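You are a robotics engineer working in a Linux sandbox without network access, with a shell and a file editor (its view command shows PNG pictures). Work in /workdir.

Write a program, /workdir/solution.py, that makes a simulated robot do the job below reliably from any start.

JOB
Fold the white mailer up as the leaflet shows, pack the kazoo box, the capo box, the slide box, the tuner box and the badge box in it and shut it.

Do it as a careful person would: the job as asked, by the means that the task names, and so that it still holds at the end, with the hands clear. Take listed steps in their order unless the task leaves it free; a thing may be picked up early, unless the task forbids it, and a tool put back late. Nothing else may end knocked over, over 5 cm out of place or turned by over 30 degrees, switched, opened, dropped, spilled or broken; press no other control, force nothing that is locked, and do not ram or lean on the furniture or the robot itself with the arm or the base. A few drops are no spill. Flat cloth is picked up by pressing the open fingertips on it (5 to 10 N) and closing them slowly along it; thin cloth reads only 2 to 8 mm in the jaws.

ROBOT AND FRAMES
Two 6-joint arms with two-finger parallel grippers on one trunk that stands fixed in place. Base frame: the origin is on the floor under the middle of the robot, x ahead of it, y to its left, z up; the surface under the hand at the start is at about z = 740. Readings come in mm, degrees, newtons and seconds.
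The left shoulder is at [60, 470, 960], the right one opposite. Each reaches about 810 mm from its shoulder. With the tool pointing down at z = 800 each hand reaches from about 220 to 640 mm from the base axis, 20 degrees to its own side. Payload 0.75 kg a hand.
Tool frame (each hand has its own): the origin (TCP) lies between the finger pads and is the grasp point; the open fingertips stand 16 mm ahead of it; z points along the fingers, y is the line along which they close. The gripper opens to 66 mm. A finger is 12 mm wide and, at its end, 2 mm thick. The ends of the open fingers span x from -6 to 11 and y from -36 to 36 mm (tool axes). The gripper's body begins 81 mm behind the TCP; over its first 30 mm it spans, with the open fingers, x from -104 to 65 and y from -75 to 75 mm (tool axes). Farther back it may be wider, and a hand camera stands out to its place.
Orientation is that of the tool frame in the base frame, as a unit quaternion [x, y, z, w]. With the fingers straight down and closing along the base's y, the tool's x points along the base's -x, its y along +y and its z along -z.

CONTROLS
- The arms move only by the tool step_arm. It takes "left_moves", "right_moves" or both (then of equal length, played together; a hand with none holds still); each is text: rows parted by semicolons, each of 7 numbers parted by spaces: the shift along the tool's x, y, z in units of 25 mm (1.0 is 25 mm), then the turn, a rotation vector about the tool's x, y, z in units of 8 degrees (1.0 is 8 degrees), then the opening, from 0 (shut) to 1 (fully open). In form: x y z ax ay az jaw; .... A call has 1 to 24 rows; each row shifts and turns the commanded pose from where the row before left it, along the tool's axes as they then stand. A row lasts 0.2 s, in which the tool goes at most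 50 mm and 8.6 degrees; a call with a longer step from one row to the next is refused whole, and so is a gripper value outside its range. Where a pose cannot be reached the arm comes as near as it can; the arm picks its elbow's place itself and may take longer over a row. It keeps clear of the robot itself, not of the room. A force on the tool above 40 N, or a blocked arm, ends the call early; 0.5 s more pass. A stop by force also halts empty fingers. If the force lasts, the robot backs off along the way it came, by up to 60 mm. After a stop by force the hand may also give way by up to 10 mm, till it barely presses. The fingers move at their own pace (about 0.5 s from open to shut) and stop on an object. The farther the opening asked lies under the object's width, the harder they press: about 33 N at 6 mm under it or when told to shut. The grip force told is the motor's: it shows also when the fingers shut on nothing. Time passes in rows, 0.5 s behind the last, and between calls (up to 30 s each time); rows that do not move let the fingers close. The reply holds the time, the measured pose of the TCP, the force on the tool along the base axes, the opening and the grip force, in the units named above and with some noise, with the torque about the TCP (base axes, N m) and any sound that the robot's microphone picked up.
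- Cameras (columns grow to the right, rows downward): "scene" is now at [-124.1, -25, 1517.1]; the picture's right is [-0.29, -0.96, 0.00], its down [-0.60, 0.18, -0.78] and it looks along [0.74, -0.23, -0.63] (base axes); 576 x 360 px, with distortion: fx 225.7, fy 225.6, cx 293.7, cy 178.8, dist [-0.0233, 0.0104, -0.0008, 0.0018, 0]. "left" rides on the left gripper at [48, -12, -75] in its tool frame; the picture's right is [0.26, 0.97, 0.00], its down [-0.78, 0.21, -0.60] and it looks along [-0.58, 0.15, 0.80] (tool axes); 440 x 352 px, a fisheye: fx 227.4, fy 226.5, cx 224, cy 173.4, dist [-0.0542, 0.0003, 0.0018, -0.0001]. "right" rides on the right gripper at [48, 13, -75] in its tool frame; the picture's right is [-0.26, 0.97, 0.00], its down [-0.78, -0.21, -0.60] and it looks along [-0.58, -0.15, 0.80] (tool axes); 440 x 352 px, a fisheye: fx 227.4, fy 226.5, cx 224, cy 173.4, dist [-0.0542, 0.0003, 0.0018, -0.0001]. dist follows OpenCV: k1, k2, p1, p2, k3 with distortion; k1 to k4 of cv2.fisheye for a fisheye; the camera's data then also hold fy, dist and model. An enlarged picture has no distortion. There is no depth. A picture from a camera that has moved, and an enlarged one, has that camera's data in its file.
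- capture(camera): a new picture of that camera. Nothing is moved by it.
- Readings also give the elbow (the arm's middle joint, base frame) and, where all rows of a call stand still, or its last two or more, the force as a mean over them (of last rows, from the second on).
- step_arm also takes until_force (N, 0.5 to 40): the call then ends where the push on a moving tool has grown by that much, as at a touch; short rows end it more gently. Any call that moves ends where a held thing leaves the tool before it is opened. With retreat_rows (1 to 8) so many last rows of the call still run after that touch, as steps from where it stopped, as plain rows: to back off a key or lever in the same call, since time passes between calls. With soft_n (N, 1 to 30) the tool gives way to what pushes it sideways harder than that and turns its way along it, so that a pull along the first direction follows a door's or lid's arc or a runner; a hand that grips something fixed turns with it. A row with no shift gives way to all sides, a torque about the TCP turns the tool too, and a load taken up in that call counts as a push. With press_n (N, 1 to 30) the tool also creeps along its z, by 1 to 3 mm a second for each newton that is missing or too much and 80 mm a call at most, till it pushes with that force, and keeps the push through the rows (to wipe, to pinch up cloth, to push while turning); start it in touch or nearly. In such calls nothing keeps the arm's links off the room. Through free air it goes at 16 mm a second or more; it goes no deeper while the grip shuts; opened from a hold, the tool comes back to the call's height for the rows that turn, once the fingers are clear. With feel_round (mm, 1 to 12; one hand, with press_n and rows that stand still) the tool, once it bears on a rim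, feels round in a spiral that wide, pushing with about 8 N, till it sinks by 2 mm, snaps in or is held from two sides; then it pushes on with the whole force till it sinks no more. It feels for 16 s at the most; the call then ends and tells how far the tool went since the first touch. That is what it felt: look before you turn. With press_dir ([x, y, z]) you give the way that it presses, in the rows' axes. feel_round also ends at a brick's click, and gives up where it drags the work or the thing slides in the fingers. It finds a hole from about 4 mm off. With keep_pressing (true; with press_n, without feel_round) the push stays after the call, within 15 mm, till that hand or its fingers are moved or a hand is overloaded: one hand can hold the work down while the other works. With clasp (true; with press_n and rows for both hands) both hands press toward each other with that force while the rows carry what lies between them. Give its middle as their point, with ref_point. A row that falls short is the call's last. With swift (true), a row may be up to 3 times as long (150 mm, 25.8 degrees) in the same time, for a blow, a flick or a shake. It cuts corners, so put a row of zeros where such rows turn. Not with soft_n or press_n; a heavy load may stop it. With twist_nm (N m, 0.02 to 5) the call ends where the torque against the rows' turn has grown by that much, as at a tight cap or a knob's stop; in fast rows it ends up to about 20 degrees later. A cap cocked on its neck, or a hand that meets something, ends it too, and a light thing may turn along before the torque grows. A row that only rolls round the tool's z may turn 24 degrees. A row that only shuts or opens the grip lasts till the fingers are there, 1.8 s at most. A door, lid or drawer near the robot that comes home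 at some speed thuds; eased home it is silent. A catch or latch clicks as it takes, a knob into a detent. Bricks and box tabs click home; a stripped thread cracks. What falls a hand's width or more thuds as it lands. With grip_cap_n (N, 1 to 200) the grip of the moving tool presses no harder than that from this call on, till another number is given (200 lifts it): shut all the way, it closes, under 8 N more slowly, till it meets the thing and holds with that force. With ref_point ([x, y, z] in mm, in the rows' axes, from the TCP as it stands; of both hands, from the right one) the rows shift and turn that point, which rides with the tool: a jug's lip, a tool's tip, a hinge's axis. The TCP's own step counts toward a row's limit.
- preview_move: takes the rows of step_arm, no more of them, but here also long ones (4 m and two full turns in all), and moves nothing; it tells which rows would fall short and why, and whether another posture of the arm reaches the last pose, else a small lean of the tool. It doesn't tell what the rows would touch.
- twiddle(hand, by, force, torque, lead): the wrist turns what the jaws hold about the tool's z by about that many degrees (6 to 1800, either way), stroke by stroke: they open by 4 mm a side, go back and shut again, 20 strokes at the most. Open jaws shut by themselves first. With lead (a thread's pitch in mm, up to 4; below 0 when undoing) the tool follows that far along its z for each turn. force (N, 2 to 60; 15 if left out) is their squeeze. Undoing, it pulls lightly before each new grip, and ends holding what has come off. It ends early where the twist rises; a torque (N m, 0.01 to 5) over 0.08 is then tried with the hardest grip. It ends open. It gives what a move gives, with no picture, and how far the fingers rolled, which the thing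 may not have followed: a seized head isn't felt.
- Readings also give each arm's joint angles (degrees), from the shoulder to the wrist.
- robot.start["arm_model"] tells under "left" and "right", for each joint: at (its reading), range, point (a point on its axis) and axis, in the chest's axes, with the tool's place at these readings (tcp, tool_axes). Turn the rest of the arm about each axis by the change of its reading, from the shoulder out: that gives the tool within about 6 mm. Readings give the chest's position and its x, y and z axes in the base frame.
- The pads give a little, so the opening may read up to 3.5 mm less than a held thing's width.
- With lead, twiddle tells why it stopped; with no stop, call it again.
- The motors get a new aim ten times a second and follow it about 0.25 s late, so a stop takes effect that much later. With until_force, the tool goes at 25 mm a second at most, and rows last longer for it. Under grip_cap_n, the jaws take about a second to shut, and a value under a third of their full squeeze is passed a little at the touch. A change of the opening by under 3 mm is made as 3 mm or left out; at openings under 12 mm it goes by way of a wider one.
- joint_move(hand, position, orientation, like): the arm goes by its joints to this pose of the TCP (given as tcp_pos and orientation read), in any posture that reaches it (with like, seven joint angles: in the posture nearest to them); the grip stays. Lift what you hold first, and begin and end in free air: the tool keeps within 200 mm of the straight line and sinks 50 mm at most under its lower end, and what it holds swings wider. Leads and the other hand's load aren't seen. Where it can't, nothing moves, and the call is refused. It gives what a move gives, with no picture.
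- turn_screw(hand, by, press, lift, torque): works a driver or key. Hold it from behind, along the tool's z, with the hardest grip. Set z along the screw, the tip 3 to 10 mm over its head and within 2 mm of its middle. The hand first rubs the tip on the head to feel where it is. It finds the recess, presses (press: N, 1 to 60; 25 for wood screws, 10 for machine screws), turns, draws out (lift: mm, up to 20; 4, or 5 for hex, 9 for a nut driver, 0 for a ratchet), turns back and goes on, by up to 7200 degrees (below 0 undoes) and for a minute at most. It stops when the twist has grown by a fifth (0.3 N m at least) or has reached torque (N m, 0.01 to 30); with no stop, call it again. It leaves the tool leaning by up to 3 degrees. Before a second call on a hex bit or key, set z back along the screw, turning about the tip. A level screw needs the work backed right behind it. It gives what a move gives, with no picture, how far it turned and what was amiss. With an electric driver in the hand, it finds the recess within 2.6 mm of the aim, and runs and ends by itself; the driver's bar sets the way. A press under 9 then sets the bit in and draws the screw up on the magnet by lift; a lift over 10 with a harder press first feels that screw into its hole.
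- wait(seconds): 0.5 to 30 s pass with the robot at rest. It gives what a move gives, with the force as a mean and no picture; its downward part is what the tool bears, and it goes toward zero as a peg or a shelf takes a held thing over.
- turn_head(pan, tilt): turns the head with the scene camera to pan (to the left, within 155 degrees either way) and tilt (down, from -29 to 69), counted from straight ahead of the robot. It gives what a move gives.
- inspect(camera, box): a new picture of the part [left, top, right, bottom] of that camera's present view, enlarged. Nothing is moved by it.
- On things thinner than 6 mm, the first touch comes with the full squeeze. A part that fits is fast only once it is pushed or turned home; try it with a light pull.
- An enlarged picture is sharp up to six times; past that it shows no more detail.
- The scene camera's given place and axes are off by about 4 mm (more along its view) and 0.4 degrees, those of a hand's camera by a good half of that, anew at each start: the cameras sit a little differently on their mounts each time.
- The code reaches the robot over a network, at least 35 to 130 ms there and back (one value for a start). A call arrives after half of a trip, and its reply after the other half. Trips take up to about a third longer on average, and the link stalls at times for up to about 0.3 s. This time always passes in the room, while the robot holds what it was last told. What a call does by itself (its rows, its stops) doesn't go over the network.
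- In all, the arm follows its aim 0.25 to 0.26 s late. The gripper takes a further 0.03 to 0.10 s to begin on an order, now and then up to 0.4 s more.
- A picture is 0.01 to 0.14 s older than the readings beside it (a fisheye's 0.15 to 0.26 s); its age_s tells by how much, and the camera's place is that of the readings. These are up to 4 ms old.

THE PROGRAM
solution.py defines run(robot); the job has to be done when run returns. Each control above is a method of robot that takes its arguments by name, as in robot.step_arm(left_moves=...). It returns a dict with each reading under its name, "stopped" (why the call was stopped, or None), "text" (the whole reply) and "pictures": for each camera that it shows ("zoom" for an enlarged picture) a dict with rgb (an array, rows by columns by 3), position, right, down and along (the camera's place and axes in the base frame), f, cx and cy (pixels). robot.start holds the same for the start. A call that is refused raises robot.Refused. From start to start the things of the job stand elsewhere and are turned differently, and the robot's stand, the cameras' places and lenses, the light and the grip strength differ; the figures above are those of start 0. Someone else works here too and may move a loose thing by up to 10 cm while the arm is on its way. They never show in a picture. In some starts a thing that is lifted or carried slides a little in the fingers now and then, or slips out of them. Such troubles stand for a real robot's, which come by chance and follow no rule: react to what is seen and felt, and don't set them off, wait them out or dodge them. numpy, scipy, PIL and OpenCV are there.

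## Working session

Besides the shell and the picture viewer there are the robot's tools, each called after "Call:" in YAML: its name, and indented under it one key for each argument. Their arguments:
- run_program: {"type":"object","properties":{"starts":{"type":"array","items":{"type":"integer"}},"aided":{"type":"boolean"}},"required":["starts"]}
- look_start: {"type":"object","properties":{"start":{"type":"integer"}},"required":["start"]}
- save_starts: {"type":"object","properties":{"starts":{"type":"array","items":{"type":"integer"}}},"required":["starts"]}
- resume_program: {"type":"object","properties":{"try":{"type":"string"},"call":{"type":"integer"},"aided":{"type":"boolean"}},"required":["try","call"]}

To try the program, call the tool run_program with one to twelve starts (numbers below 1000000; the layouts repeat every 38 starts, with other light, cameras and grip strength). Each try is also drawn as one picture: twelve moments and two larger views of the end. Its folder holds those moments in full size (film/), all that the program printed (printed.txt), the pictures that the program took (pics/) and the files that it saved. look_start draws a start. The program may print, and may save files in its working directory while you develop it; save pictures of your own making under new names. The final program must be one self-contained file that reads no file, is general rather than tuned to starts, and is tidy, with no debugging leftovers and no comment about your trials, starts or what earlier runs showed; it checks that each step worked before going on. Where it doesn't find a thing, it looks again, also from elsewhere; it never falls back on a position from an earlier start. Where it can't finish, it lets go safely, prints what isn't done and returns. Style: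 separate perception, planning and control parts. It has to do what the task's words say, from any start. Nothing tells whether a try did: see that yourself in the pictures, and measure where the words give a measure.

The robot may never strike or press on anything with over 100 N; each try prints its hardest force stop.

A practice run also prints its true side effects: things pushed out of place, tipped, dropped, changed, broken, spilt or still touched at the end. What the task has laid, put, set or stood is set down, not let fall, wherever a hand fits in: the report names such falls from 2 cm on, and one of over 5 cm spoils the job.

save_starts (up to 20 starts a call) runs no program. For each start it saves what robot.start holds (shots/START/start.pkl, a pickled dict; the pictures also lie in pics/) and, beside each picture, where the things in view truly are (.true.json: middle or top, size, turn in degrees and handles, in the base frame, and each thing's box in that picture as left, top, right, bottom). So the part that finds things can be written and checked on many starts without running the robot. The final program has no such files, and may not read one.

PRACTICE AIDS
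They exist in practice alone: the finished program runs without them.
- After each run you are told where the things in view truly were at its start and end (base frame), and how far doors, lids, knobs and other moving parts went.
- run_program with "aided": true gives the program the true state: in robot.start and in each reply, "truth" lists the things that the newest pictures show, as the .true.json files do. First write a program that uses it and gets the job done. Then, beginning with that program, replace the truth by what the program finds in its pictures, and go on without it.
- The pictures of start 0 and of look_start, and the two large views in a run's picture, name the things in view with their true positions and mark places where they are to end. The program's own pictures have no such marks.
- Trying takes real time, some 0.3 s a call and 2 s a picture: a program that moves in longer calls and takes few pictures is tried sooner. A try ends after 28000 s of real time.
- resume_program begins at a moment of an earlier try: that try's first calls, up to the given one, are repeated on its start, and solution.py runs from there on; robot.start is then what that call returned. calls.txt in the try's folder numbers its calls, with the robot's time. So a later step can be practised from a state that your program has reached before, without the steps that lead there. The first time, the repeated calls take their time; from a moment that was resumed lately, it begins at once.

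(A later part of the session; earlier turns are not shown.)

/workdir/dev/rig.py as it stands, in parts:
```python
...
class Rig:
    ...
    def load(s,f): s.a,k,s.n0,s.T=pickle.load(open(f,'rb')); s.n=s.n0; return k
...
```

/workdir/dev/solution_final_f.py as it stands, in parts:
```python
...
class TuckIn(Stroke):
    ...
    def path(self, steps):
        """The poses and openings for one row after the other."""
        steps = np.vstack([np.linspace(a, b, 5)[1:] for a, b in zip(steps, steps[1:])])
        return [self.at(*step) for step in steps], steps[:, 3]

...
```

View /workdir/view/last148.png

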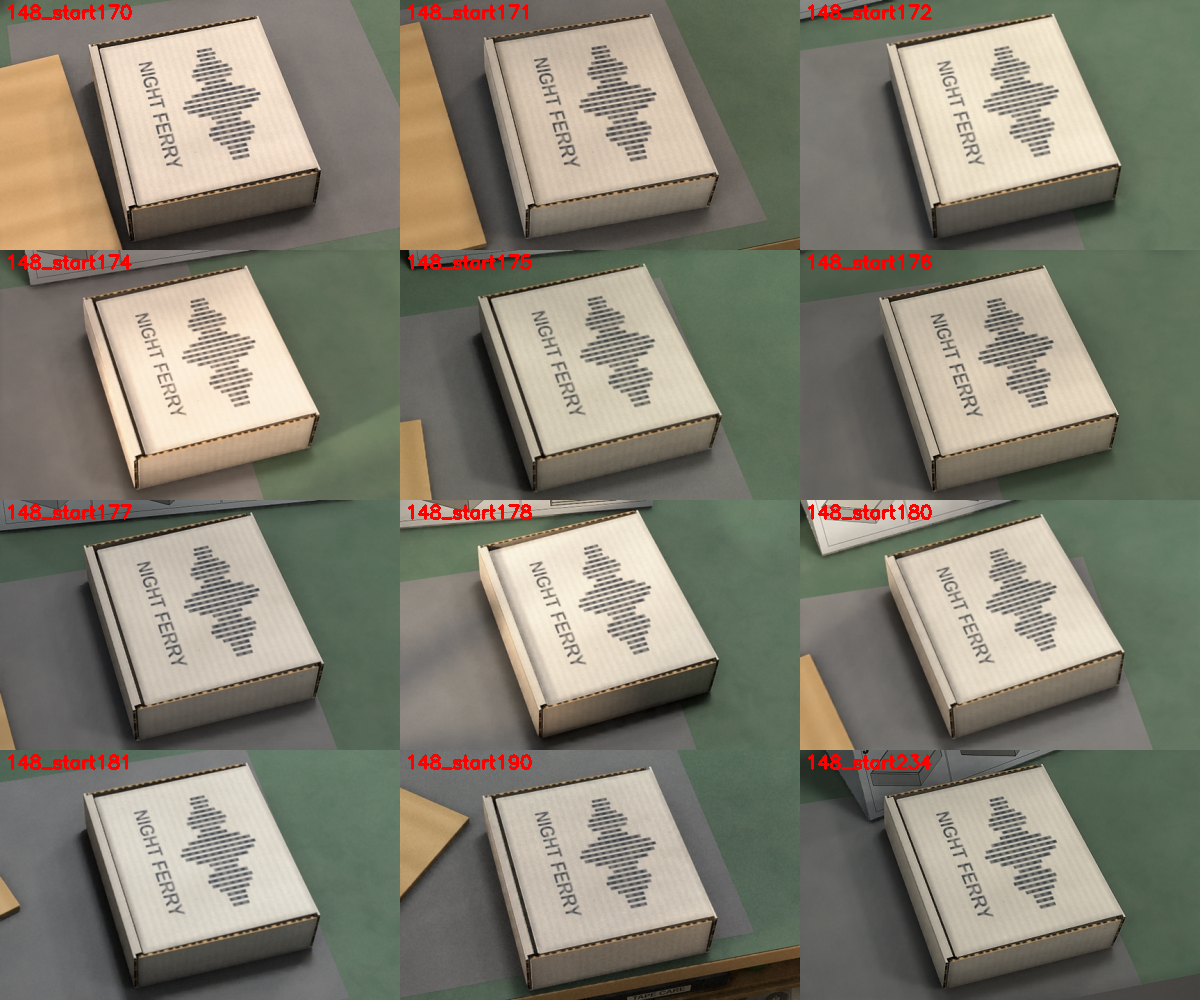

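View /workdir/view/tray148.png

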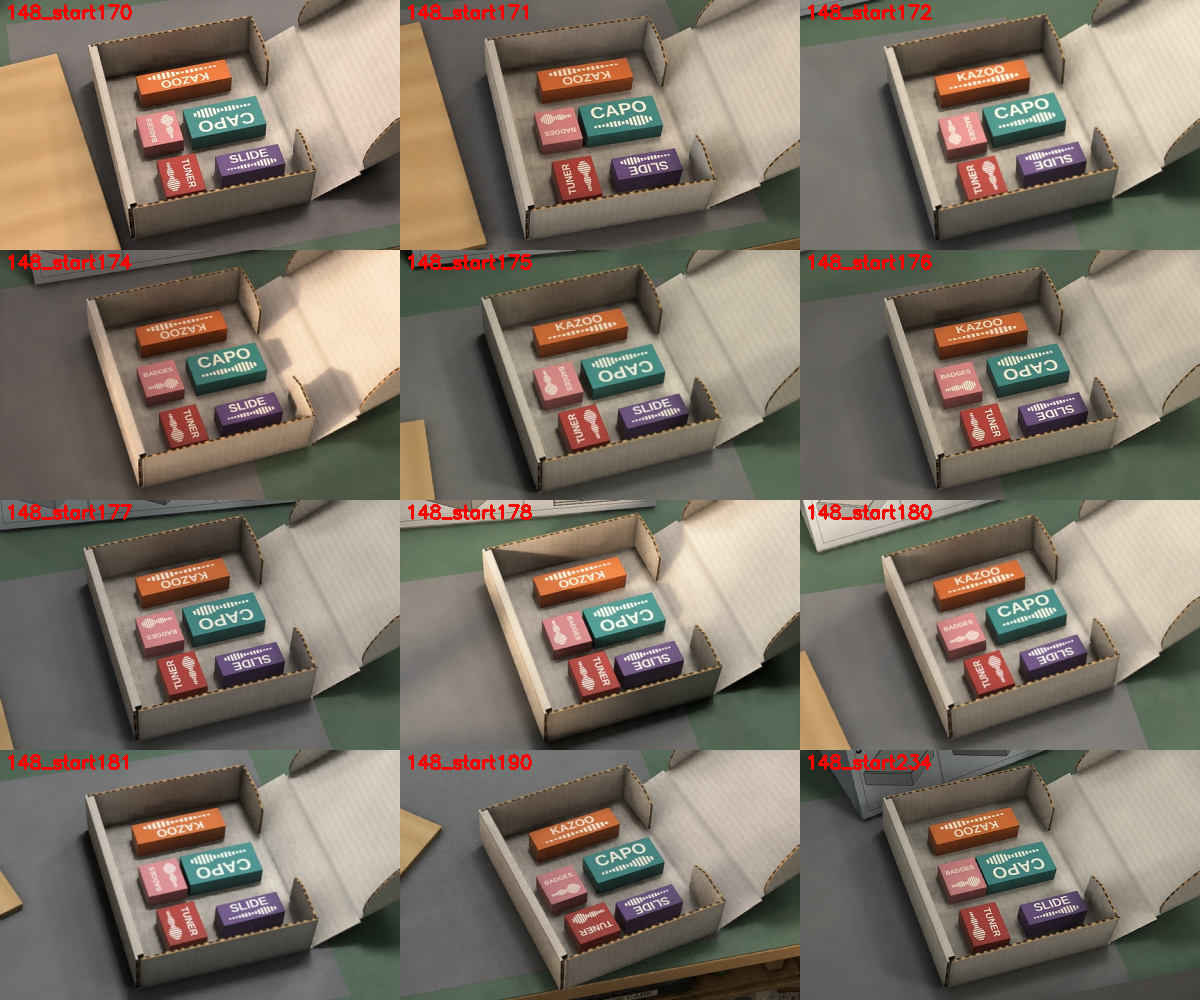

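```bash
cd /workdir; cat runs/148_start190/printed.txt | head -40; sed -n 2055,2190p solution.py; grep -n "def slide_box" solution.py
```

```text
Setback: the mailer is not to be seen.
Setback: the mailer is not to be seen.
Setback: the far wing stands at 3 degrees only.
Setback: the near wing stands at -2 degrees only.
Setback: the near wing stands at -1 degrees only.
Setback: the kazoo box did not slide.
Setback: the kazoo box did not slide.
Setback: the kazoo box did not slide.
Setback: the kazoo box did not slide.
Setback: the kazoo box did not slide.
Setback: the kazoo box did not slide.
Setback: the slide box is not held.
Setback: the tuner box has been moved.
The mailer is folded, packed and shut.
    hand: str
    grasp: np.ndarray       # the tool's pose in the box's frame
    width: float            # between the fingers; 0 if their shut tips slide the box
    goal: np.ndarray        # the box's pose at the end
    into_tray: bool

    @property
    def opening(self):
        """The fingers' opening over the box, at which the camera sees it between them."""
        return (self.width or 36) + FINGER_PLAY

    def over(self, box_pose):
        """The tool's pose at carrying height above a box."""
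        return shift(z=CARRY_HEIGHT) @ box_pose @ self.grasp


def grasps_of(size):
    """Tool poses in a box's frame, with the width between the fingers and the lean of the hand."""
    options = [(along, across, lean, sign) for along, across in ((X, Y), (Y, X))
               if across @ size < FULL_OPENING - FINGER_PLAY
               for lean in (0, 12, -12, 24, -24, 35, -35, 45, -45, 54, -54) for sign in (1, -1)]
    poses = [pointing(along * (8 * sind(lean) - along @ size * np.trunc(lean / 34) * 0.2)
                      + (5.5 + 4 * abs(sind(lean))) * Z, leaning(lean, along), sign * across)
             for along, across, lean, sign in options]
    _, acrosses, leans, _ = zip(*options)
    return np.array(poses), np.array(acrosses) @ size, np.array(leans)


def touches_of(size):
    """Tool poses in a box's frame with the shut fingertips on its top, and the lean of the hand."""
    options = grid((0, -0.25, 0.25), (0, 20, 35, 48), span(0, 330, 30), (1, -1))
    poses = [pointing(size * [along, 0, 1] + (6 * sind(lean) - 1) * Z + 4 * np.sign(lean) * spin(2, heading) @ X,
                      leaning(lean, spin(2, heading) @ X), sign * spin(2, heading) @ Y)
             for along, lean, heading, sign in options]
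    return np.array(poses), options[:, 1] + 80 * np.abs(options[:, 0])


def plan_peek(arms, room, spot):
    """A hand and a pose from which its camera looks down on a spot of the table, or None."""
    poses, _, leans = grasps_of(np.array([40, 40, 20]))
    poses = shift(*spot + 30 * Z) @ poses @ shift(25, 0, -150)
    merits = {hand: np.minimum(ease(arm, room, poses[:, None]), 10) - 0.1 * np.abs(leans) for hand, arm in arms.items()}
    hand = max(merits, key=lambda hand: merits[hand].max())
    return (hand, poses[merits[hand].argmax()]) if merits[hand].max() > 0 else None


def slot_poses(item, mailer):
    """The ways in which a box may lie in its slot."""
    turns = (90, 270, 0, 180) if item.size[0] - item.size[1] < 8 else (90, 270)
    return mailer.pose @ lying([(*item.slot, yaw) for yaw in turns], CARD)


class TransferPlanner:
    """Finds a hand that can take a box to its slot, or else to a place from which the other hand can.

    A box that is awkward to grasp is first slid to a better place. Grasps that have failed are avoided.
    """
    GOOD, AWKWARD, HOPELESS = 7.0, -2.5, -11.0

    def __init__(self, arms, room, survey, mailer, box, others, failures):
        self.arms, self.room, self.survey = arms, room, survey
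        self.mailer, self.box, self.failures = mailer, box, failures
        self.grasps, self.widths, self.leans = grasps_of(box.size)
        self.card = apply(mailer.pose, shell(mailer.angles))
        self.obstacles = cKDTree(np.vstack([self.card] + [other.skin() for other in others]))

    def leeway(self, hand, poses, opening):
        """How well a hand comes down to each of these poses."""
        paths = np.stack([poses, shift(z=CARRY_HEIGHT / 2) @ poses, shift(z=CARRY_HEIGHT) @ poses], -3)
        leeway = np.minimum(joint_leeway(joint_path(self.arms[hand], paths)).min(-1), AMPLE)
        some, spheres = leeway > -8, np.vstack([HAND_SPHERES, finger_spheres(opening)])
        body = apply(poses[some], HAND_SPHERES[:, :3])
        room, table = ((free - HAND_SPHERES[:, 3]).min(1) for free in (self.room.clearance(body), body[..., 2] - TABLE))
        things = self.obstacles.query(apply(paths[some], spheres[:, :3]), distance_upper_bound=60)[0] - spheres[:, 3]
        leeway[some] = np.min([leeway[some], room / 2, 1.5 * room, table / 2, things.min((1, 2)) + 4], 0)
        for failed_hand, failed in self.failures:
            gaps = poses - failed
            alike = (norm(gaps[..., :3, 3]) < 25) & (norm(gaps[..., :3, :3]).max(-1) < 0.3)
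            leeway = np.where(alike & (hand == failed_hand), np.minimum(leeway, 3) - 4, leeway)
        return leeway

    def merits(self, hand, boxes):
        """How well a hand gets at boxes that lie at these poses, for each of them and each grasp."""
        merits = np.zeros((len(boxes), len(self.grasps)))
        for width in set(self.widths):
            some = self.widths == width
            merits[:, some] = self.leeway(hand, boxes[:, None] @ self.grasps[some], width + FINGER_PLAY)
        return merits - 0.06 * np.abs(self.leans)

    def ground(self, places, margin):
        """For places of the box: whether it lies on the board, whether on the table, and the room round it."""
        rim = apply(lying(places), grid(span(-0.5, 0.5, 0.25), (-0.5, 0.5), [0]) * (self.box.size + 2 * margin))
        rows, columns = np.moveaxis(np.rint(map_cells(rim)).astype(int), -1, 0)
        on_table = (self.room.clearance(rim + 3 * Z).min(1) > 0) & (self.room.inset(rim).min(1) > 10)
        under_card = map_mask(cv2.convexHull(self.card[:, :2].astype(np.float32))[:, 0])
        room = np.where(under_card[rows, columns].any(1), 0, self.obstacles.query(rim + 18 * Z)[0].min(1))
        return self.survey.board[rows, columns].mean(1), on_table, room

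    def relay_poses(self):
        """Free places on the table and on the board."""
        on_board, on_table, room = self.ground(RELAY_PLACES, 12)
        free = ((on_board == 1) | on_table) & (room > 18)
        return lying(RELAY_PLACES[free], TABLE + BOARD_HEIGHT * on_board[free, None])

    def plan_slide(self):
        """The best way to slide the box, with its merit. A narrow box that is drawn crosswise tends to topple."""
        ways = np.array([distance * spin(2, heading) @ X
                         for distance in (30, 45, 60, 75, 100, 125, 150) for heading in range(0, 360, 10)])
        place = place_of(self.box.pose)
        on_board, on_table, _ = self.ground(place + ways, 0)
        room = np.min([self.ground(place + share * ways, 0)[2] for share in (0.25, 0.5, 0.75, 1)], 0)
        goals = frame(p=ways - on_table[:, None] * (self.box.pose[2, 3] - TABLE) * Z) @ self.box.pose
        worth = np.minimum(np.max([self.merits(hand, goals).max(1) for hand in SIDE], 0), 5) - norm(ways) / 50
        footing = (self.box.size[:2] / 2 - 0.7 * self.box.size[2] * np.abs(unit(ways) @ self.box.pose[:3, :2])).min(1)
        worth -= 20 * ((on_board < 0.75) & ~on_table) + np.maximum(6 - room, 0) + 1.5 * np.maximum(8 - footing, 0)
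        (touches, oddness), options = touches_of(self.box.size), []
        for hand in SIDE:
            at_first = self.leeway(hand, self.box.pose @ touches, 0)
            for i in np.argsort(-worth)[:20]:
                merits = np.minimum(at_first, self.leeway(hand, goals[i] @ touches, 0)) - 0.03 * oddness
                options.append((min(merits.max(), worth[i]) + 0.05 * (merits.max() + worth[i]),
                                Transfer(hand, touches[merits.argmax()], 0, goals[i], False)))
        return max(options, key=lambda option: option[0])

    def plan(self):
        slots, relays = slot_poses(self.box.item, self.mailer), self.relay_poses()
        taking = {hand: self.merits(hand, self.box.pose[None]) for hand in SIDE}
        easiest = max(merits.max() for merits in taking.values())
        if easiest < self.AWKWARD:
            merit, slide = self.plan_slide()
            if merit > max(easiest + 1, self.HOPELESS):
                return slide
        putting = {hand: self.merits(hand, slots) for hand in SIDE}
        options = [(np.minimum(taking[hand], putting[hand]), hand, slots) for hand in SIDE]
        if max(merits.max() for merits, _, _ in options) < self.GOOD and len(relays):
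            at_relay = {hand: self.merits(hand, relays) for hand in SIDE}
3076:    def slide_box(self, box, transfer):
```

```bash
cd /workdir; sed -n 2960,3130p solution.py
```

```text
                rig.line(RIGHT, shift(z=70) @ rig.goal(RIGHT) @ shift(z=-12))
        rig.line(LEFT, tuck.point(-70, 130))
        self.park(LEFT, RIGHT)
        self.expect(AGENDA['lid'], slack=8)
        self.look_well()
        if not self.mailer.is_shut():
            raise Setback('the lid is not shut')

    def reopen_lid(self, tuck):
        """Lifts the lid by a tuck flap that has stayed outside."""
        rig = self.rig
        rig.line(LEFT, tuck.point(-175, 45), tuck.point(-135, 24), tuck.point(-100, 24), step=8)
        rig.line(LEFT, tuck.point(-98, 90), tuck.point(-70, 150), tuck.point(-50, 175), tuck.point(-150, 175), step=6)
        self.park(LEFT)
        self.expect({'back wall': 52, 'lid': 48}, slack=15)
        self.look_well()


# ======================================================================================================
# The job: packing
# ======================================================================================================

class Packer(Folding):
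    """Puts the boxes in the tray, one after the other."""
    PLAIN, FAINT = 0.64, 0.45       # merits of a box that is surely seen, and of one that barely is

    def __init__(self, robot):
        super().__init__(robot)
        self.packed, self.failed_grasps, self.tray = [], [], np.eye(4)

    def loose(self):
        return [item for item in ITEMS if item.name not in self.packed]

    def others(self, item):
        return [box for name, box in self.boxes.items() if name != item.name]

    def follow_tray(self):
        """The packed boxes have gone wherever the tray has."""
        for name in self.packed:
            self.boxes[name].pose = self.mailer.pose @ inverse(self.tray) @ self.boxes[name].pose
        self.tray = self.mailer.pose

    def plan_transfer(self, box, mailer):
        return TransferPlanner(self.kinematics(), self.room, self.survey, mailer,
                               box, self.others(box.item), self.failed_grasps).plan()

    def box_views(self, item, hand):
        """Ever more pictures in which an item may be found: the head's first, then the hands' from above."""
        known, tray = self.boxes.get(item.name), self.mailer.pose[:3, 3]
        if hand:
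            yield self.hand_view(hand)
        if known:
            yield self.view(self.zoom(known.skin(), 25))
        self.park(LEFT, RIGHT)
        board = np.array([*np.argwhere(self.survey.board).mean(0) * CELL + [MAP_X[0], MAP_Y[0]], TABLE])
        likeliest = known.pose[:3, 3] if known else board
        spots = sorted(grid((330, 560), (-480, -240, 0, 240), [TABLE]), key=lambda spot: norm(spot - likeliest))
        for spot in [likeliest, tray, *spots]:
            yield self.view(self.zoom(spot + grid((-160, 160), (-160, 160), (0, 40)), 0))
        for spot in [likeliest, tray, *spots]:
            peek = plan_peek(self.kinematics(), self.room, spot)
            if peek:
                self.park(OTHER[peek[0]])
                self.travel(*peek, FULL_OPENING)
                yield self.hand_view(peek[0])

    def find(self, item, view):
        return BoxFinder(view, item, self.mailer, self.survey.board, self.others(item)).find(self.boxes.get(item.name))

    def locate(self, item, hand=None):
        """Finds an item, if need be far from where it was; a hand that is over it is asked first."""
        known, best = self.boxes.get(item.name), (None, self.FAINT)
        for view in self.box_views(item, hand):
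            box, merit = self.find(item, view)
            merit += 0.15 * bool(box and known and box.distance_from(known) < 8)
            best = max(best, (box, merit), key=lambda each: each[1])
            if merit > self.PLAIN:
                break
        if not best[0]:
            raise Setback(f'the {item.name} is not to be seen')
        self.boxes[item.name] = best[0]
        return best[0]

    def pack_next(self):
        """Takes the next box to its slot, or a part of the way there."""
        self.park(LEFT, RIGHT)
        self.follow_tray()
        boxes = [self.locate(item) for item in self.loose()]
        box, transfer = self.approach(boxes[0])
        self.failed_grasps.append((transfer.hand, box.pose @ transfer.grasp))
        (self.carry_box if transfer.width else self.slide_box)(box, transfer)
        self.failed_grasps.clear()
        if transfer.into_tray:
            self.packed.append(box.item.name)
            self.check_tray()

    def approach(self, box):
        """Plans a transfer and brings its hand over the box, which the hand's camera then measures.

        The two hands may see a box in slightly different places: one that sees it twice in the same place is believed.
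        """
        sightings = {}
        for _ in range(4):
            transfer = self.plan_transfer(box, self.mailer)
            hand = transfer.hand
            self.park(OTHER[hand])
            self.failed_grasps.append((hand, box.pose @ transfer.grasp))
            self.travel(hand, transfer.over(box.pose), transfer.opening)
            self.failed_grasps.pop()
            planned, box = box, self.locate(box.item, hand)
            leeway = 19 if hand in sightings and box.distance_from(sightings[hand]) < 5 else 7
            if box.distance_from(planned) < leeway and abs((box.pose - planned.pose)[2, 3]) < 12:
                return box.turned_like(planned), transfer
            sightings[hand] = box
        raise Setback(f'the {box.item.name} does not stay where it was seen')

    def slide_box(self, box, transfer):
        rig, hand, touch = self.rig, transfer.hand, box.pose @ transfer.grasp
        rig.grip(hand, 0)
        rig.line(hand, shift(z=14) @ touch)
        rig.settle(hand)
        self.last_look(box, hand)
        rig.line(hand, touch, step=4)
        rig.bear(hand, 7)
        rig.grip(hand, 0, rows=2)
        rig.line(hand, transfer.goal @ transfer.grasp, step=5)
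        rig.bear(hand, 0)
        rig.line(hand, transfer.over(transfer.goal))
        self.park(hand)
        self.boxes[box.item.name] = Box(box.item, transfer.goal, box.size)
        if self.locate(box.item).distance_from(box) < 10:
            raise Setback(f'the {box.item.name} did not slide')

    def carry_box(self, box, transfer):
        self.pick_up(box, transfer)
        try:
            self.deliver(box, transfer)
        except Setback:
            self.put_back(box, transfer)
            raise

    def last_look(self, box, hand):
        """The box as it is seen from right above it, where it has to be still."""
        seen, merit = self.find(box.item, self.hand_view(hand))
        if merit > (self.PLAIN + self.FAINT) / 2 and seen.distance_from(box) > 11:
            raise Setback(f'the {box.item.name} has been moved')
        return seen.turned_like(box) if merit > self.PLAIN and abs((seen.pose - box.pose)[2, 3]) < 3 else box

    def check_held(self, box, transfer):
        if abs(self.rig.opening(transfer.hand) + 1 - transfer.width) > 8:
            raise Setback(f'the {box.item.name} is not held')

    def pick_up(self, box, transfer):
        rig, hand, grasp = self.rig, transfer.hand, box.pose @ transfer.grasp
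        if norm((rig.goal(hand) - transfer.over(box.pose))[:3, 3]) > 20:
            self.travel(hand, transfer.over(box.pose), transfer.opening)
        rig.line(hand, shift(z=30) @ grasp)
        rig.settle(hand)
        grasp = self.last_look(box, hand).pose @ transfer.grasp
        rig.line(hand, shift(z=22) @ grasp, grasp, step=6)
        if (rig.pose(hand) - grasp)[2, 3] > 6:
            raise Setback(f'the fingers did not get down beside the {box.item.name}')
        rig.grip(hand, 0, 18, rows=6)
        self.check_held(box, transfer)

    def deliver(self, box, transfer):
        rig, hand, tray = self.rig, transfer.hand, self.mailer.pose
        rig.line(hand, shift(z=CARRY_HEIGHT) @ rig.goal(hand))
        self.check_held(box, transfer)
        self.travel(hand, transfer.over(transfer.goal), load=25)
        self.check_held(box, transfer)
```

```bash
cd /workdir; sed -n 3165,3290p solution.py; ls runs/148_start190 runs/148_start190/pics | head -20; grep -n "capture\|inspect" runs/148_start190/calls.txt | wc -l; sed -n 1,3p runs/148_start190/calls.txt | cut -c1-200; cat src/zzz_slide.py; cat tools/build.py
```

```text
                box = self.locate(item)
                if min(box.distance_from(Box(item, slot, box.size)) for slot in slot_poses(item, self.mailer)) > 14:
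                    self.packed.remove(item.name)
                    raise Setback(f'the {item.name} does not lie in its slot')


# ======================================================================================================
# The job: what comes next, and what to do when it goes wrong
# ======================================================================================================

class Job(Packer):
    """Works through the agenda, always going by what the pictures show to be done."""
    MOST_SETBACKS, MOST_ROUNDS = 13, 180

    def __init__(self, robot):
        super().__init__(robot)
        self.planner, self.setbacks, self.moves = None, 0, 0

    def is_done(self, step):
        angles, rolled = self.mailer.angles, self.mailer.angles['front wall'] > 80
        if step in ('front wall', 'latch'):
            return self.rig.clicks >= TABS or rolled and (step == 'front wall' or self.latch_presses >= 3)
        if step == 'packing':
            return len(self.packed) == len(ITEMS)
        if step == 'lid':
            return self.mailer.is_shut()
        if step == 'back wall':
            return angles[step] >= BACK_WALL_CREASED or angles['lid'] > LID_CREASED
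        if step in LID_PARTS and angles['back wall'] > 10 or step not in LID_PARTS and rolled:
            return True
        aim = CREASES[step].aim(self.extra_strokes[step]) if step in CREASES else EAR_FOLDED
        return angles[step] >= aim - 9 * (step in self.finished)

    def open_steps(self):
        steps = [step for step in AGENDA if not self.is_done(step)]
        self.finished = set(AGENDA) - set(steps)
        return steps

    def left_undone(self):
        loose = ' and the '.join(item.name for item in self.loose())
        return [f'packing the {loose}' if step == 'packing' else step for step in AGENDA if step not in self.finished]

    def take_step(self, steps):
        """Does the next step, or brings the mailer to a place where it can be done."""
        choices = [step for step in steps if STAGE.get(step, step) == STAGE.get(steps[0], steps[0])]
        self.room = self.planner.room(steps[0])
        step, move = self.planner.choose(choices, self.mailer, self.moves)
        self.moves = self.moves + 1 if move else 0
        if move:
            return self.move_mailer(move)
        attempt = step, self.mailer.place
        try:
            self.do(step)
        except Setback as setback:
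            self.planner.failures.append(attempt)
            if isinstance(setback, OutOfReach):
                self.rule_out_places(self.boxes[self.loose()[0].name])
            raise
        self.setbacks = 0

    def rule_out_places(self, box):
        """Strikes out one place for packing after the other, if that leads to one at which the box can be packed."""
        failures, place = list(self.planner.failures), self.mailer.place
        for _ in range(12):
            self.planner.failures += [('packing', place)] * 2
            move = self.planner.next_move('packing', self.mailer)
            if not move:
                break
            place = move.place
            with contextlib.suppress(OutOfReach):
                self.plan_transfer(box, Mailer(place, self.mailer.angles))
                return
        self.planner.failures = failures

    def do(self, step):
        if step in CREASES:
            self.fold(step)
        elif step.endswith('ear'):
            self.fold_ear(step)
        else:
            {'front wall': self.roll_front_wall, 'latch': self.latch, 'back wall': self.raise_back_wall,
             'packing': self.pack_next, 'lid': self.close_lid}[step]()

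    def recover(self):
        """Lets go and looks at everything anew."""
        self.let_go()
        self.expect(slack=15, vague=True)
        self.look_well()

    def carry_out(self):
        self.draw_back()
        troubled = False
        for _ in range(self.MOST_ROUNDS):
            try:
                if not self.planner:
                    self.prepare()
                    self.planner = StationPlanner(self.kinematics(), self.survey)
                elif troubled:
                    self.recover()
                steps, troubled = self.open_steps(), False
                if not steps:
                    return
                self.take_step(steps)
            except Setback as setback:
                print(f'Setback: {setback}.')
                self.setbacks, troubled = self.setbacks + 1, True
                if self.setbacks > self.MOST_SETBACKS:
                    raise GiveUp('one attempt after the other has failed') from setback
        raise GiveUp('too many attempts')


def run(robot):
    job = Job(robot)
    try:
        job.carry_out()
        print('The mailer is folded, packed and shut.')
        if job.rig.clicks < TABS:
            print('The tabs of the front wall were pressed, but not heard to click home.')
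    except (GiveUp, *NOTHING_TO_FIT) as reason:
        print(f'Stopping: {reason}. Not done: {", ".join(job.left_undone())}.')
    job.let_go()
runs/148_start190:
calls.txt
film
film.png
pics
printed.txt
solution.py

runs/148_start190/pics:
000_left.json
000_left.png
000_right.json
000_right.png
000_scene.json
000_scene.png
011_scene.json
011_scene.png
012_zoom.json
012_zoom.png
013_zoom.json
417
1 1.6 s joint_move
2 2.8 s step_arm
3 3.6 s joint_move
def slide_test(rounds):
    def true_box(w, name):
        w.zoom(w.boxes[name].skin(), 25)
        t = DEV['truth'][name]; return np.r_[t['centre'], t['yaw'], t['tilt']]
    def go(robot):
        picklable(); w = Job(robot)
        w.draw_back(); w.prepare(); w.planner = StationPlanner(w.kinematics(), w.survey); w.room = w.planner.room('packing')
        for _ in range(rounds):
            try:
                w.park(LEFT, RIGHT)
                boxes = [w.locate(item) for item in ITEMS]
                box, t = w.approach(boxes[0])
                say('seen', place_of(box.pose), box.pose[2, 3], 'true', true_box(w, box.item.name), 'width', t.width, '@', DEV['n'])
                if t.width: break
                touch = box.pose @ t.grasp
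                say('  ', t.hand, touch[:3, 2].round(2).tolist(), 'way', (t.goal - box.pose)[:3, 3])
                w.failed_grasps.append((t.hand, touch)); w.slide_box(box, t); w.failed_grasps.clear()
            except Setback as e:
                say('Setback', e); w.let_go()
        w.let_go(); say('slide test only')
    globals()['run'] = go
"""python3 tools/build.py [dev header lines...]: joins src/*.py into solution.py"""
import sys,glob,os
def source(dev=False):
    fs=[f for f in sorted(glob.glob('/workdir/src/*.py')) if dev or not os.path.basename(f).startswith('z')]
    return '\n\n\n'.join(open(f).read().strip('\n') for f in fs)+'\n'
if __name__=='__main__':
    dev=len(sys.argv)>1
    open('/workdir/solution.py','w').write(source(dev)+''.join('\n'+a for a in sys.argv[1:])+('\n' if dev else ''))
```

```bash
cd /workdir; ls -d runs/*_start{0,38,76,114,152,190} 2>/dev/null | tail -12; for d in $(ls -d runs/1[34]*_start{0,38,76,114,152,190} 2>/dev/null); do echo $d $(grep -c "did not slide" $d/printed.txt) $(tail -1 $d/printed.txt); done; ls tools
```

```text
runs/082_start0
runs/095_start0
runs/097_start0
runs/098_start0
runs/099_start0
runs/100_start0
runs/113_start76
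runs/124_start76
runs/130_start114
runs/144_start152
runs/146_start152
runs/148_start190
runs/130_start114 1 The mailer is folded, packed and shut.
runs/144_start152 2 The mailer is folded, packed and shut.
runs/146_start152 0 The tabs of the front wall were pressed, but not heard to click home.
runs/148_start190 6 The mailer is folded, packed and shut.
S.py
build.py
cal1.py
cal2.py
cal3.py
ck.py
col.py
data.py
dd.sh
dry.py
dry2.py
ed.py
fake.py
fin.py
flat.py
fr2.py
fr3.py
fr4.py
fr5.py
gap.py
geo.py
last.py
last2.py
lib0.py
mksv.py
mont.py
o1.txt
o2.txt
plot.py
rebuild.py
rect.py
res.npy
rub.py
sh.py
stat.py
stiff.py
summ.py
sv.pkl
t1.py
t10.py
t11.py
t12.py
t13.py
t14.py
t15.py
t16.py
t17.py
t18.py
t19.py
t2.py
t20.py
t21.py
t22.py
t23.py
t24.py
t25.py
t26.py
t27.py
t28.py
t3.py
t4.py
t5.py
t6.py
t7.py
t8.py
t9.py
tb.py
top.py
tr.pkl
tr.py
tray.py
tv.py
w101.py
wt.py
```

```bash
cd /workdir; python3 - <<'E'
import glob,json,cv2,numpy as np,os
fs=sorted(glob.glob('runs/148_start190/pics/*_left.png')+glob.glob('runs/148_start190/pics/*_right.png'),key=lambda f:int(os.path.basename(f).split('_')[0]))
out=[]
for f in fs:
    j=json.load(open(f[:-3]+'json'))
    p=j.get('position') or j.get('pos')
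    out.append((f,p,j.get('along')))
print(len(out))
for f,p,a in out: print(os.path.basename(f),np.round(p).tolist() if p else None,np.round(a,2).tolist() if a else None)
E
```

```text
82
000_left.png [296.0, 75.0, 1104.0] [0.57, 0.16, -0.81]
000_right.png [312.0, -199.0, 1056.0] [0.57, -0.16, -0.81]
017_right.png [301.0, -557.0, 927.0] [0.71, 0.44, -0.55]
020_right.png [505.0, -617.0, 924.0] [0.58, 0.7, -0.42]
024_right.png [479.0, -664.0, 889.0] [-0.28, 0.95, -0.16]
028_right.png [468.0, -180.0, 934.0] [-0.42, -0.23, -0.88]
031_right.png [410.0, -125.0, 850.0] [-0.34, -0.88, -0.33]
038_right.png [303.0, -487.0, 863.0] [0.96, -0.04, -0.28]
043_right.png [323.0, -250.0, 977.0] [0.43, -0.04, -0.9]
047_right.png [574.0, -420.0, 978.0] [0.31, -0.48, -0.82]
051_right.png [260.0, 18.0, 937.0] [0.49, -0.7, -0.52]
054_right.png [258.0, -172.0, 859.0] [0.64, -0.75, -0.19]
058_right.png [326.0, -288.0, 874.0] [0.9, 0.34, -0.28]
063_right.png [353.0, -335.0, 982.0] [0.09, -0.39, -0.92]
067_right.png [589.0, -501.0, 933.0] [-0.5, 0.34, -0.79]
071_right.png [408.0, -579.0, 853.0] [0.26, 0.89, -0.38]
082_left.png [338.0, -15.0, 939.0] [0.3, -0.87, -0.38]
085_left.png [448.0, 84.0, 839.0] [0.53, -0.83, -0.18]
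089_left.png [326.0, 91.0, 908.0] [0.55, -0.52, -0.65]
092_left.png [450.0, 92.0, 952.0] [0.34, -0.33, -0.88]
096_left.png [309.0, 22.0, 970.0] [0.62, -0.11, -0.78]
099_left.png [258.0, -42.0, 925.0] [0.86, -0.07, -0.5]
104_left.png [488.0, 166.0, 911.0] [-0.41, -0.59, -0.7]
112_left.png [389.0, 91.0, 937.0] [0.26, -0.43, -0.87]
115_left.png [394.0, -12.0, 937.0] [0.33, -0.47, -0.82]
119_left.png [320.0, 174.0, 954.0] [-0.04, -0.78, -0.62]
122_left.png [376.0, 64.0, 859.0] [-0.32, -0.94, -0.12]
126_left.png [546.0, 238.0, 910.0] [-0.12, -0.99, -0.1]
129_left.png [452.0, 184.0, 887.0] [-0.36, -0.92, -0.19]
132_left.png [383.0, 79.0, 907.0] [-0.39, -0.58, -0.71]
183_right.png [596.0, -425.0, 926.0] [0.03, 0.7, -0.71]
210_right.png [592.0, -333.0, 942.0] [0.01, -0.48, -0.88]
226_right.png [584.0, -351.0, 945.0] [-0.01, -0.36, -0.93]
243_right.png [567.0, -357.0, 946.0] [-0.01, -0.36, -0.93]
260_right.png [549.0, -363.0, 944.0] [-0.01, -0.35, -0.93]
290_right.png [497.0, -410.0, 942.0] [0.3, 0.39, -0.87]
320_right.png [492.0, -409.0, 942.0] [0.3, 0.39, -0.87]
723_right.png [497.0, -502.0, 942.0] [0.3, 0.4, -0.87]
748_right.png [493.0, -504.0, 944.0] [0.3, 0.39, -0.87]
776_right.png [493.0, -502.0, 941.0] [0.3, 0.4, -0.87]
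793_right.png [490.0, -486.0, 947.0] [0.29, 0.27, -0.92]
808_right.png [483.0, -485.0, 947.0] [0.29, 0.26, -0.92]
822_right.png [447.0, -477.0, 948.0] [0.29, 0.26, -0.92]
1170_left.png [596.0, 68.0, 952.0] [0.21, -0.2, -0.96]
1175_left.png [592.0, 66.0, 880.0] [0.19, -0.17, -0.97]
1193_left.png [531.0, 50.0, 885.0] [1.0, 0.01, -0.09]
1199_left.png [530.0, 50.0, 815.0] [1.0, 0.0, -0.1]
1232_left.png [534.0, 71.0, 900.0] [0.84, -0.44, -0.32]
1237_left.png [531.0, 69.0, 835.0] [0.83, -0.44, -0.34]
1252_right.png [484.0, -11.0, 875.0] [0.98, 0.18, -0.11]
1257_right.png [492.0, -16.0, 815.0] [0.98, 0.18, -0.11]
1274_left.png [534.0, 78.0, 882.0] [0.5, -0.86, -0.12]
1280_left.png [531.0, 80.0, 813.0] [0.49, -0.86, -0.14]
1315_left.png [522.0, 58.0, 902.0] [0.84, -0.45, -0.32]
1320_right.png [579.0, -8.0, 930.0] [-0.15, 0.08, -0.99]
1325_left.png [522.0, 62.0, 904.0] [0.84, -0.45, -0.31]
1331_left.png [520.0, 54.0, 836.0] [0.83, -0.45, -0.33]
1348_left.png [579.0, 52.0, 954.0] [0.21, -0.2, -0.96]
1353_left.png [578.0, 51.0, 885.0] [0.2, -0.19, -0.96]
1388_right.png [508.0, -50.0, 864.0] [0.73, 0.65, -0.18]
1392_right.png [513.0, -49.0, 819.0] [0.74, 0.65, -0.18]
1411_right.png [372.0, -34.0, 899.0] [0.72, 0.18, -0.67]
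1415_right.png [374.0, -35.0, 855.0] [0.72, 0.18, -0.67]
1437_left.png [523.0, 156.0, 900.0] [0.38, -0.86, -0.34]
1442_left.png [520.0, 156.0, 832.0] [0.37, -0.86, -0.36]
1455_right.png [451.0, 0.0, 878.0] [0.8, 0.5, -0.34]
1459_right.png [453.0, 1.0, 837.0] [0.79, 0.51, -0.34]
1481_left.png [495.0, 98.0, 933.0] [0.12, 0.44, -0.89]
1485_left.png [494.0, 92.0, 882.0] [0.11, 0.45, -0.89]
1502_right.png [418.0, -7.0, 879.0] [0.5, 0.79, -0.35]
1506_right.png [421.0, -2.0, 837.0] [0.51, 0.79, -0.34]
1528_left.png [452.0, 169.0, 913.0] [0.3, 0.55, -0.78]
1531_left.png [450.0, 166.0, 872.0] [0.29, 0.55, -0.78]
1557_left.png [488.0, 115.0, 912.0] [0.3, 0.55, -0.78]
1559_left.png [490.0, 109.0, 913.0] [0.29, 0.55, -0.78]
1563_left.png [492.0, 116.0, 875.0] [0.3, 0.55, -0.78]
1580_right.png [373.0, -7.0, 898.0] [0.51, 0.53, -0.68]
1584_right.png [373.0, -11.0, 856.0] [0.51, 0.52, -0.68]
1605_left.png [357.0, 174.0, 904.0] [0.68, -0.3, -0.67]
1609_left.png [355.0, 172.0, 863.0] [0.67, -0.31, -0.67]
1623_right.png [366.0, -35.0, 902.0] [0.51, 0.53, -0.68]
1627_right.png [367.0, -35.0, 856.0] [0.51, 0.52, -0.68]
```

```bash
cd /workdir; python3 - <<'E'
import cv2,numpy as np
n=['1170_left','1175_left','1193_left','1199_left','1232_left','1237_left','1252_right','1257_right','1274_left','1280_left','1315_left','1320_right','1331_left','1348_left','1353_left','1392_right']
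ims=[]
for k in n:
    im=cv2.resize(cv2.imread(f'runs/148_start190/pics/{k}.png'),(330,264)); cv2.putText(im,k,(4,16),0,0.55,(0,0,255),2); ims.append(im)
cv2.imwrite('view/a.png',np.vstack([np.hstack(ims[i:i+4]) for i in range(0,16,4)]))
E
```

```text
(no output)
```

View /workdir/view/a.png

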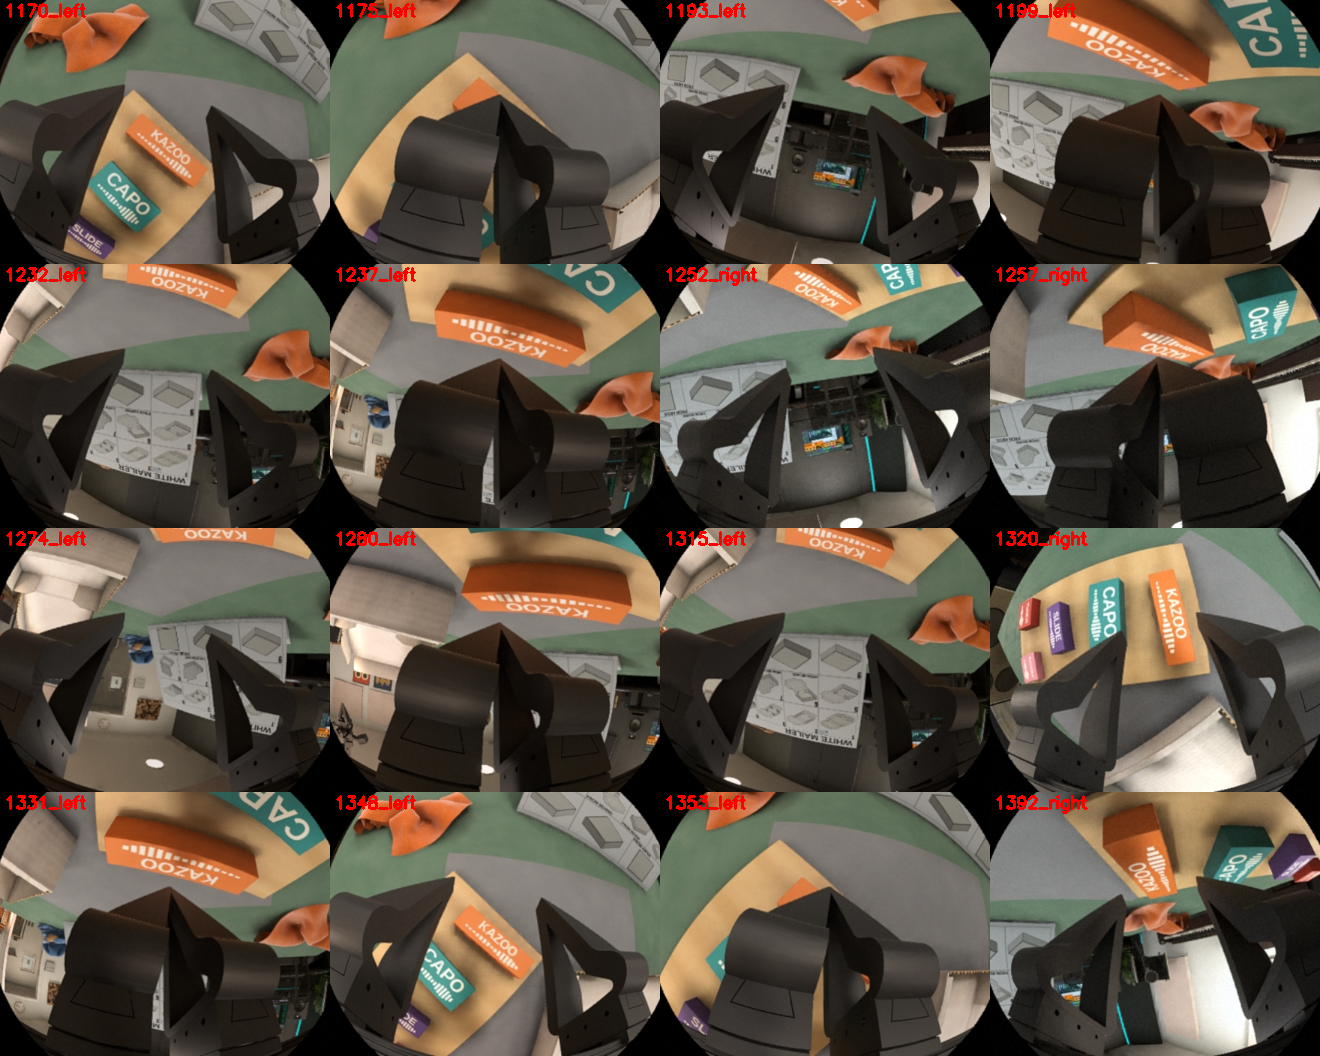

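```bash
cd /workdir; grep -n "def bear" -A28 solution.py; grep -n "def line" -A45 solution.py; grep -n "def settle" -A22 solution.py; grep -n "def grip" -A16 solution.py; sed -n 1168,1190p runs/148_start190/calls.txt; grep -n "\.bear(" solution.py
```

```text
2358:    def bear(self, hand, force, at=TIP, sideways=0):
2359-        """From the next move on, the hand presses down with this force."""
2360-        self.arms[hand].push, self.arms[hand].push_at = sideways - force * Z, at
2361-
2362-    def touch_down(self, hand, force, at):
2363-        """Presses down till the motors tell of this force, and takes the height reached for the goal.
2364-
2365-        Returns how far that lies above the former goal, and the push that keeps up the force there.
2366-        """
2367-        arm, push = self.arms[hand], 0.0
2368-        for _ in range(7):
2369-            lack = force - self.reply[hand + '_contact_force'][2]
2370-            if lack < 2.5:
2371-                break
2372-            push += min(0.8 * lack, 11)
2373-            self.bear(hand, push, at)
2374-            self.play({hand: [arm.goal]})
2375-        tips = [fingertip(side, self.opening(hand)) for side in (1, -1)]
2376-        rise = apply(self.pose(hand), tips)[:, 2].min() - apply(self.goal(hand), tips)[:, 2].min()
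2377-        arm.goal = arm.kinematics.joints(shift(z=rise) @ self.goal(hand))
2378-        push = np.clip(push + rise / compliance(hand, arm.goal, at), force - 9, force + 1)
2379-        self.bear(hand, push, at)
2380-        return rise, push
2381-
2382-    def settle(self, hand, tries=2):
2383-        """Corrects what the joints still lack of their goal."""
2384-        arm = self.arms[hand]
2385-        for _ in range(tries):
2386-            miss = inverse(self.goal(hand)) @ self.pose(hand)
385:def lineage(name):
386-    """A panel and the panels that carry it."""
387-    return [name] + lineage(PANELS[name].parent) if name else []
388-
389-
390-def hinge_frame(name):
391-    """A frame under a hinge of the flat blank: x points inward, y along the hinge and z up."""
392-    inward = -np.array([*PANELS[name].outward, 0.0])
393-    return frame(np.stack([inward, np.cross(Z, inward), Z], 1), [*PANELS[name].hinge, 0])
394-
395-
396-def face_samples(outline, step=14):
397-    corners = np.array(outline, np.float32)
398-    inside = [p for p in grid(*[span(low, high, step) for low, high in zip(corners.min(0), corners.max(0))])
399-              if cv2.pointPolygonTest(corners, tuple(p), True) > -1]
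400-    return np.c_[np.vstack([corners, inside]), np.full(len(corners) + len(inside), CARD / 2)]
401-
402-
403-FACE_SAMPLES = {name: face_samples(panel.outline) for name, panel in PANELS.items()}
404-
405-
406-def shell(angles, rims_only=False):
407-    """Points all over the card, or along the panels' rims alone, in the mailer's frame."""
408-    return np.vstack([apply(folded(name, angles), rim_samples(panel.outline, 45, 6)[0] if rims_only
409-                            else FACE_SAMPLES[name]) for name, panel in PANELS.items()])
410-
411-
412-@dataclass
413-class Mailer:
414-    place: np.ndarray       # x, y, yaw
415-    angles: dict = field(default_factory=lambda: {name: 0.0 for name in PANELS if name != 'base'})
416-
417-    @property
418-    def pose(self):
419-        return lying(self.place)
420-
421-    def lid_gap(self):
422-        """The degrees that the lid lacks of lying level on the tray."""
423-        return 180 - self.angles['back wall'] - self.angles['lid']
424-
425-    def flap_is_in(self):
426-        """The lower the lid, the flatter a tuck flap that has stayed outside would have to lie."""
427-        return self.angles['flap'] > np.interp(self.lid_gap(), (2, 10), (45, 76))
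428-
429-    def is_shut(self):
430-        return self.lid_gap() < 1.7 and self.flap_is_in()
--
2341:    def line(self, hand, *goals, step=12, angle=6, opening=None):
2342-        """Straight lines through the goals, at most step mm and angle degrees a row."""
2343-        self.follow(hand, glide(self.goal(hand), goals, step, angle), opening)
2344-
2345:    def lines(self, goals, step):
2346-        """Both hands along straight lines, leaving and arriving together."""
2347-        count = max(len(glide(self.goal(hand), [goal], step)) for hand, goal in goals.items())
2348-        paths = {}
2349-        for hand, goal in goals.items():
2350-            arm = self.arms[hand]
2351-            paths[hand] = np.linspace(arm.goal, arm.kinematics.joints(goal), count + 1)[1:]
2352-        self.play(paths)
2353-
2354-    def grip(self, hand, opening, force=None, rows=3):
2355-        cap = {} if force is None else {'grip_cap_n': force}
2356-        self.play({hand: [self.arms[hand].goal] * rows}, {hand: opening}, **cap)
2357-
2358-    def bear(self, hand, force, at=TIP, sideways=0):
2359-        """From the next move on, the hand presses down with this force."""
2360-        self.arms[hand].push, self.arms[hand].push_at = sideways - force * Z, at
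2361-
2362-    def touch_down(self, hand, force, at):
2363-        """Presses down till the motors tell of this force, and takes the height reached for the goal.
2364-
2365-        Returns how far that lies above the former goal, and the push that keeps up the force there.
2366-        """
2367-        arm, push = self.arms[hand], 0.0
2368-        for _ in range(7):
2369-            lack = force - self.reply[hand + '_contact_force'][2]
2370-            if lack < 2.5:
2371-                break
2372-            push += min(0.8 * lack, 11)
2373-            self.bear(hand, push, at)
2374-            self.play({hand: [arm.goal]})
2375-        tips = [fingertip(side, self.opening(hand)) for side in (1, -1)]
2376-        rise = apply(self.pose(hand), tips)[:, 2].min() - apply(self.goal(hand), tips)[:, 2].min()
2377-        arm.goal = arm.kinematics.joints(shift(z=rise) @ self.goal(hand))
2378-        push = np.clip(push + rise / compliance(hand, arm.goal, at), force - 9, force + 1)
2379-        self.bear(hand, push, at)
2380-        return rise, push
2381-
2382-    def settle(self, hand, tries=2):
2383-        """Corrects what the joints still lack of their goal."""
2384-        arm = self.arms[hand]
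2385-        for _ in range(tries):
2386-            miss = inverse(self.goal(hand)) @ self.pose(hand)
2387-            if norm(apply(miss, TIP) - TIP) < 1.2 and norm(turn_vector(miss)) < 0.6:
2388-                return
2389-            lack = arm.goal - self.joints(hand)
2390-            lack[np.abs(lack) < 0.06] = 0
2382:    def settle(self, hand, tries=2):
2383-        """Corrects what the joints still lack of their goal."""
2384-        arm = self.arms[hand]
2385-        for _ in range(tries):
2386-            miss = inverse(self.goal(hand)) @ self.pose(hand)
2387-            if norm(apply(miss, TIP) - TIP) < 1.2 and norm(turn_vector(miss)) < 0.6:
2388-                return
2389-            lack = arm.goal - self.joints(hand)
2390-            lack[np.abs(lack) < 0.06] = 0
2391-            arm.trim = arm.trim + 0.7 * lack * (lack * arm.heading > 0.9 * np.abs(lack))
2392-            arm.heading = np.where(lack != 0, np.sign(lack), arm.heading)
2393-            self.play({hand: [arm.goal]})
2394-
2395-
2396-# ======================================================================================================
2397-# The job: getting to know the scene, and moving about in it
2398-# ======================================================================================================
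2399-
2400-class Workshop:
2401-    """The robot together with all that is known of the scene."""
2402-    HEAD_POSES = ((-12, 50), (-30, 55), (8, 55))
2403-    CALIBRATION_VIEWS = 14
2404-
2354:    def grip(self, hand, opening, force=None, rows=3):
2355-        cap = {} if force is None else {'grip_cap_n': force}
2356-        self.play({hand: [self.arms[hand].goal] * rows}, {hand: opening}, **cap)
2357-
2358-    def bear(self, hand, force, at=TIP, sideways=0):
2359-        """From the next move on, the hand presses down with this force."""
2360-        self.arms[hand].push, self.arms[hand].push_at = sideways - force * Z, at
2361-
2362-    def touch_down(self, hand, force, at):
2363-        """Presses down till the motors tell of this force, and takes the height reached for the goal.
2364-
2365-        Returns how far that lies above the former goal, and the push that keeps up the force there.
2366-        """
2367-        arm, push = self.arms[hand], 0.0
2368-        for _ in range(7):
2369-            lack = force - self.reply[hand + '_contact_force'][2]
2370-            if lack < 2.5:
1168 1938.9 s step_arm
1169 1939.6 s step_arm
1170 1939.7 s capture
1171 1941.4 s step_arm
1172 1942.4 s step_arm
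1173 1944.8 s step_arm
1174 1946.7 s step_arm
1175 1952.1 s step_arm
1176 1953.1 s step_arm
1177 1953.2 s inspect
1178 1953.4 s inspect
1179 1953.8 s inspect
1180 1954.0 s inspect
1181 1954.2 s inspect
1182 1954.7 s inspect
1183 1960.7 s step_arm
1184 1962.0 s step_arm
1185 1962.1 s capture
1186 1964.0 s step_arm
1187 1965.5 s step_arm
1188 1966.3 s step_arm
1189 1967.1 s step_arm
1190 1967.2 s capture
2373:            self.bear(hand, push, at)
2379:        self.bear(hand, push, at)
2458:                    rig.bear(hand, 0)
2618:        rig.bear(RIGHT, 9)
2621:        rig.bear(RIGHT, 0)
2650:            rig.bear(RIGHT, press, stroke.pad(FULL_OPENING - 5), (7 if stroke.flat else 5) * stroke.inward())
2657:                rig.bear(RIGHT, push, stroke.pad(FULL_OPENING))
2661:        rig.bear(RIGHT, 0)
2735:            rig.bear(RIGHT, 8)
2744:                rig.bear(LEFT, down, sideways=inward * roll.inward())
2746:        rig.bear(LEFT, 11)
2748:        rig.bear(RIGHT, 0)
2766:        rig.bear(RIGHT, 5)
2768:        rig.bear(LEFT, 0)
2772:        rig.bear(RIGHT, 0)
2822:            rig.bear(LEFT, 0)
2837:        rig.bear(RIGHT, 0)
2856:        rig.bear(LEFT, 12)
2864:        rig.bear(LEFT, 0)
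3083:        rig.bear(hand, 7)
3086:        rig.bear(hand, 0)
```

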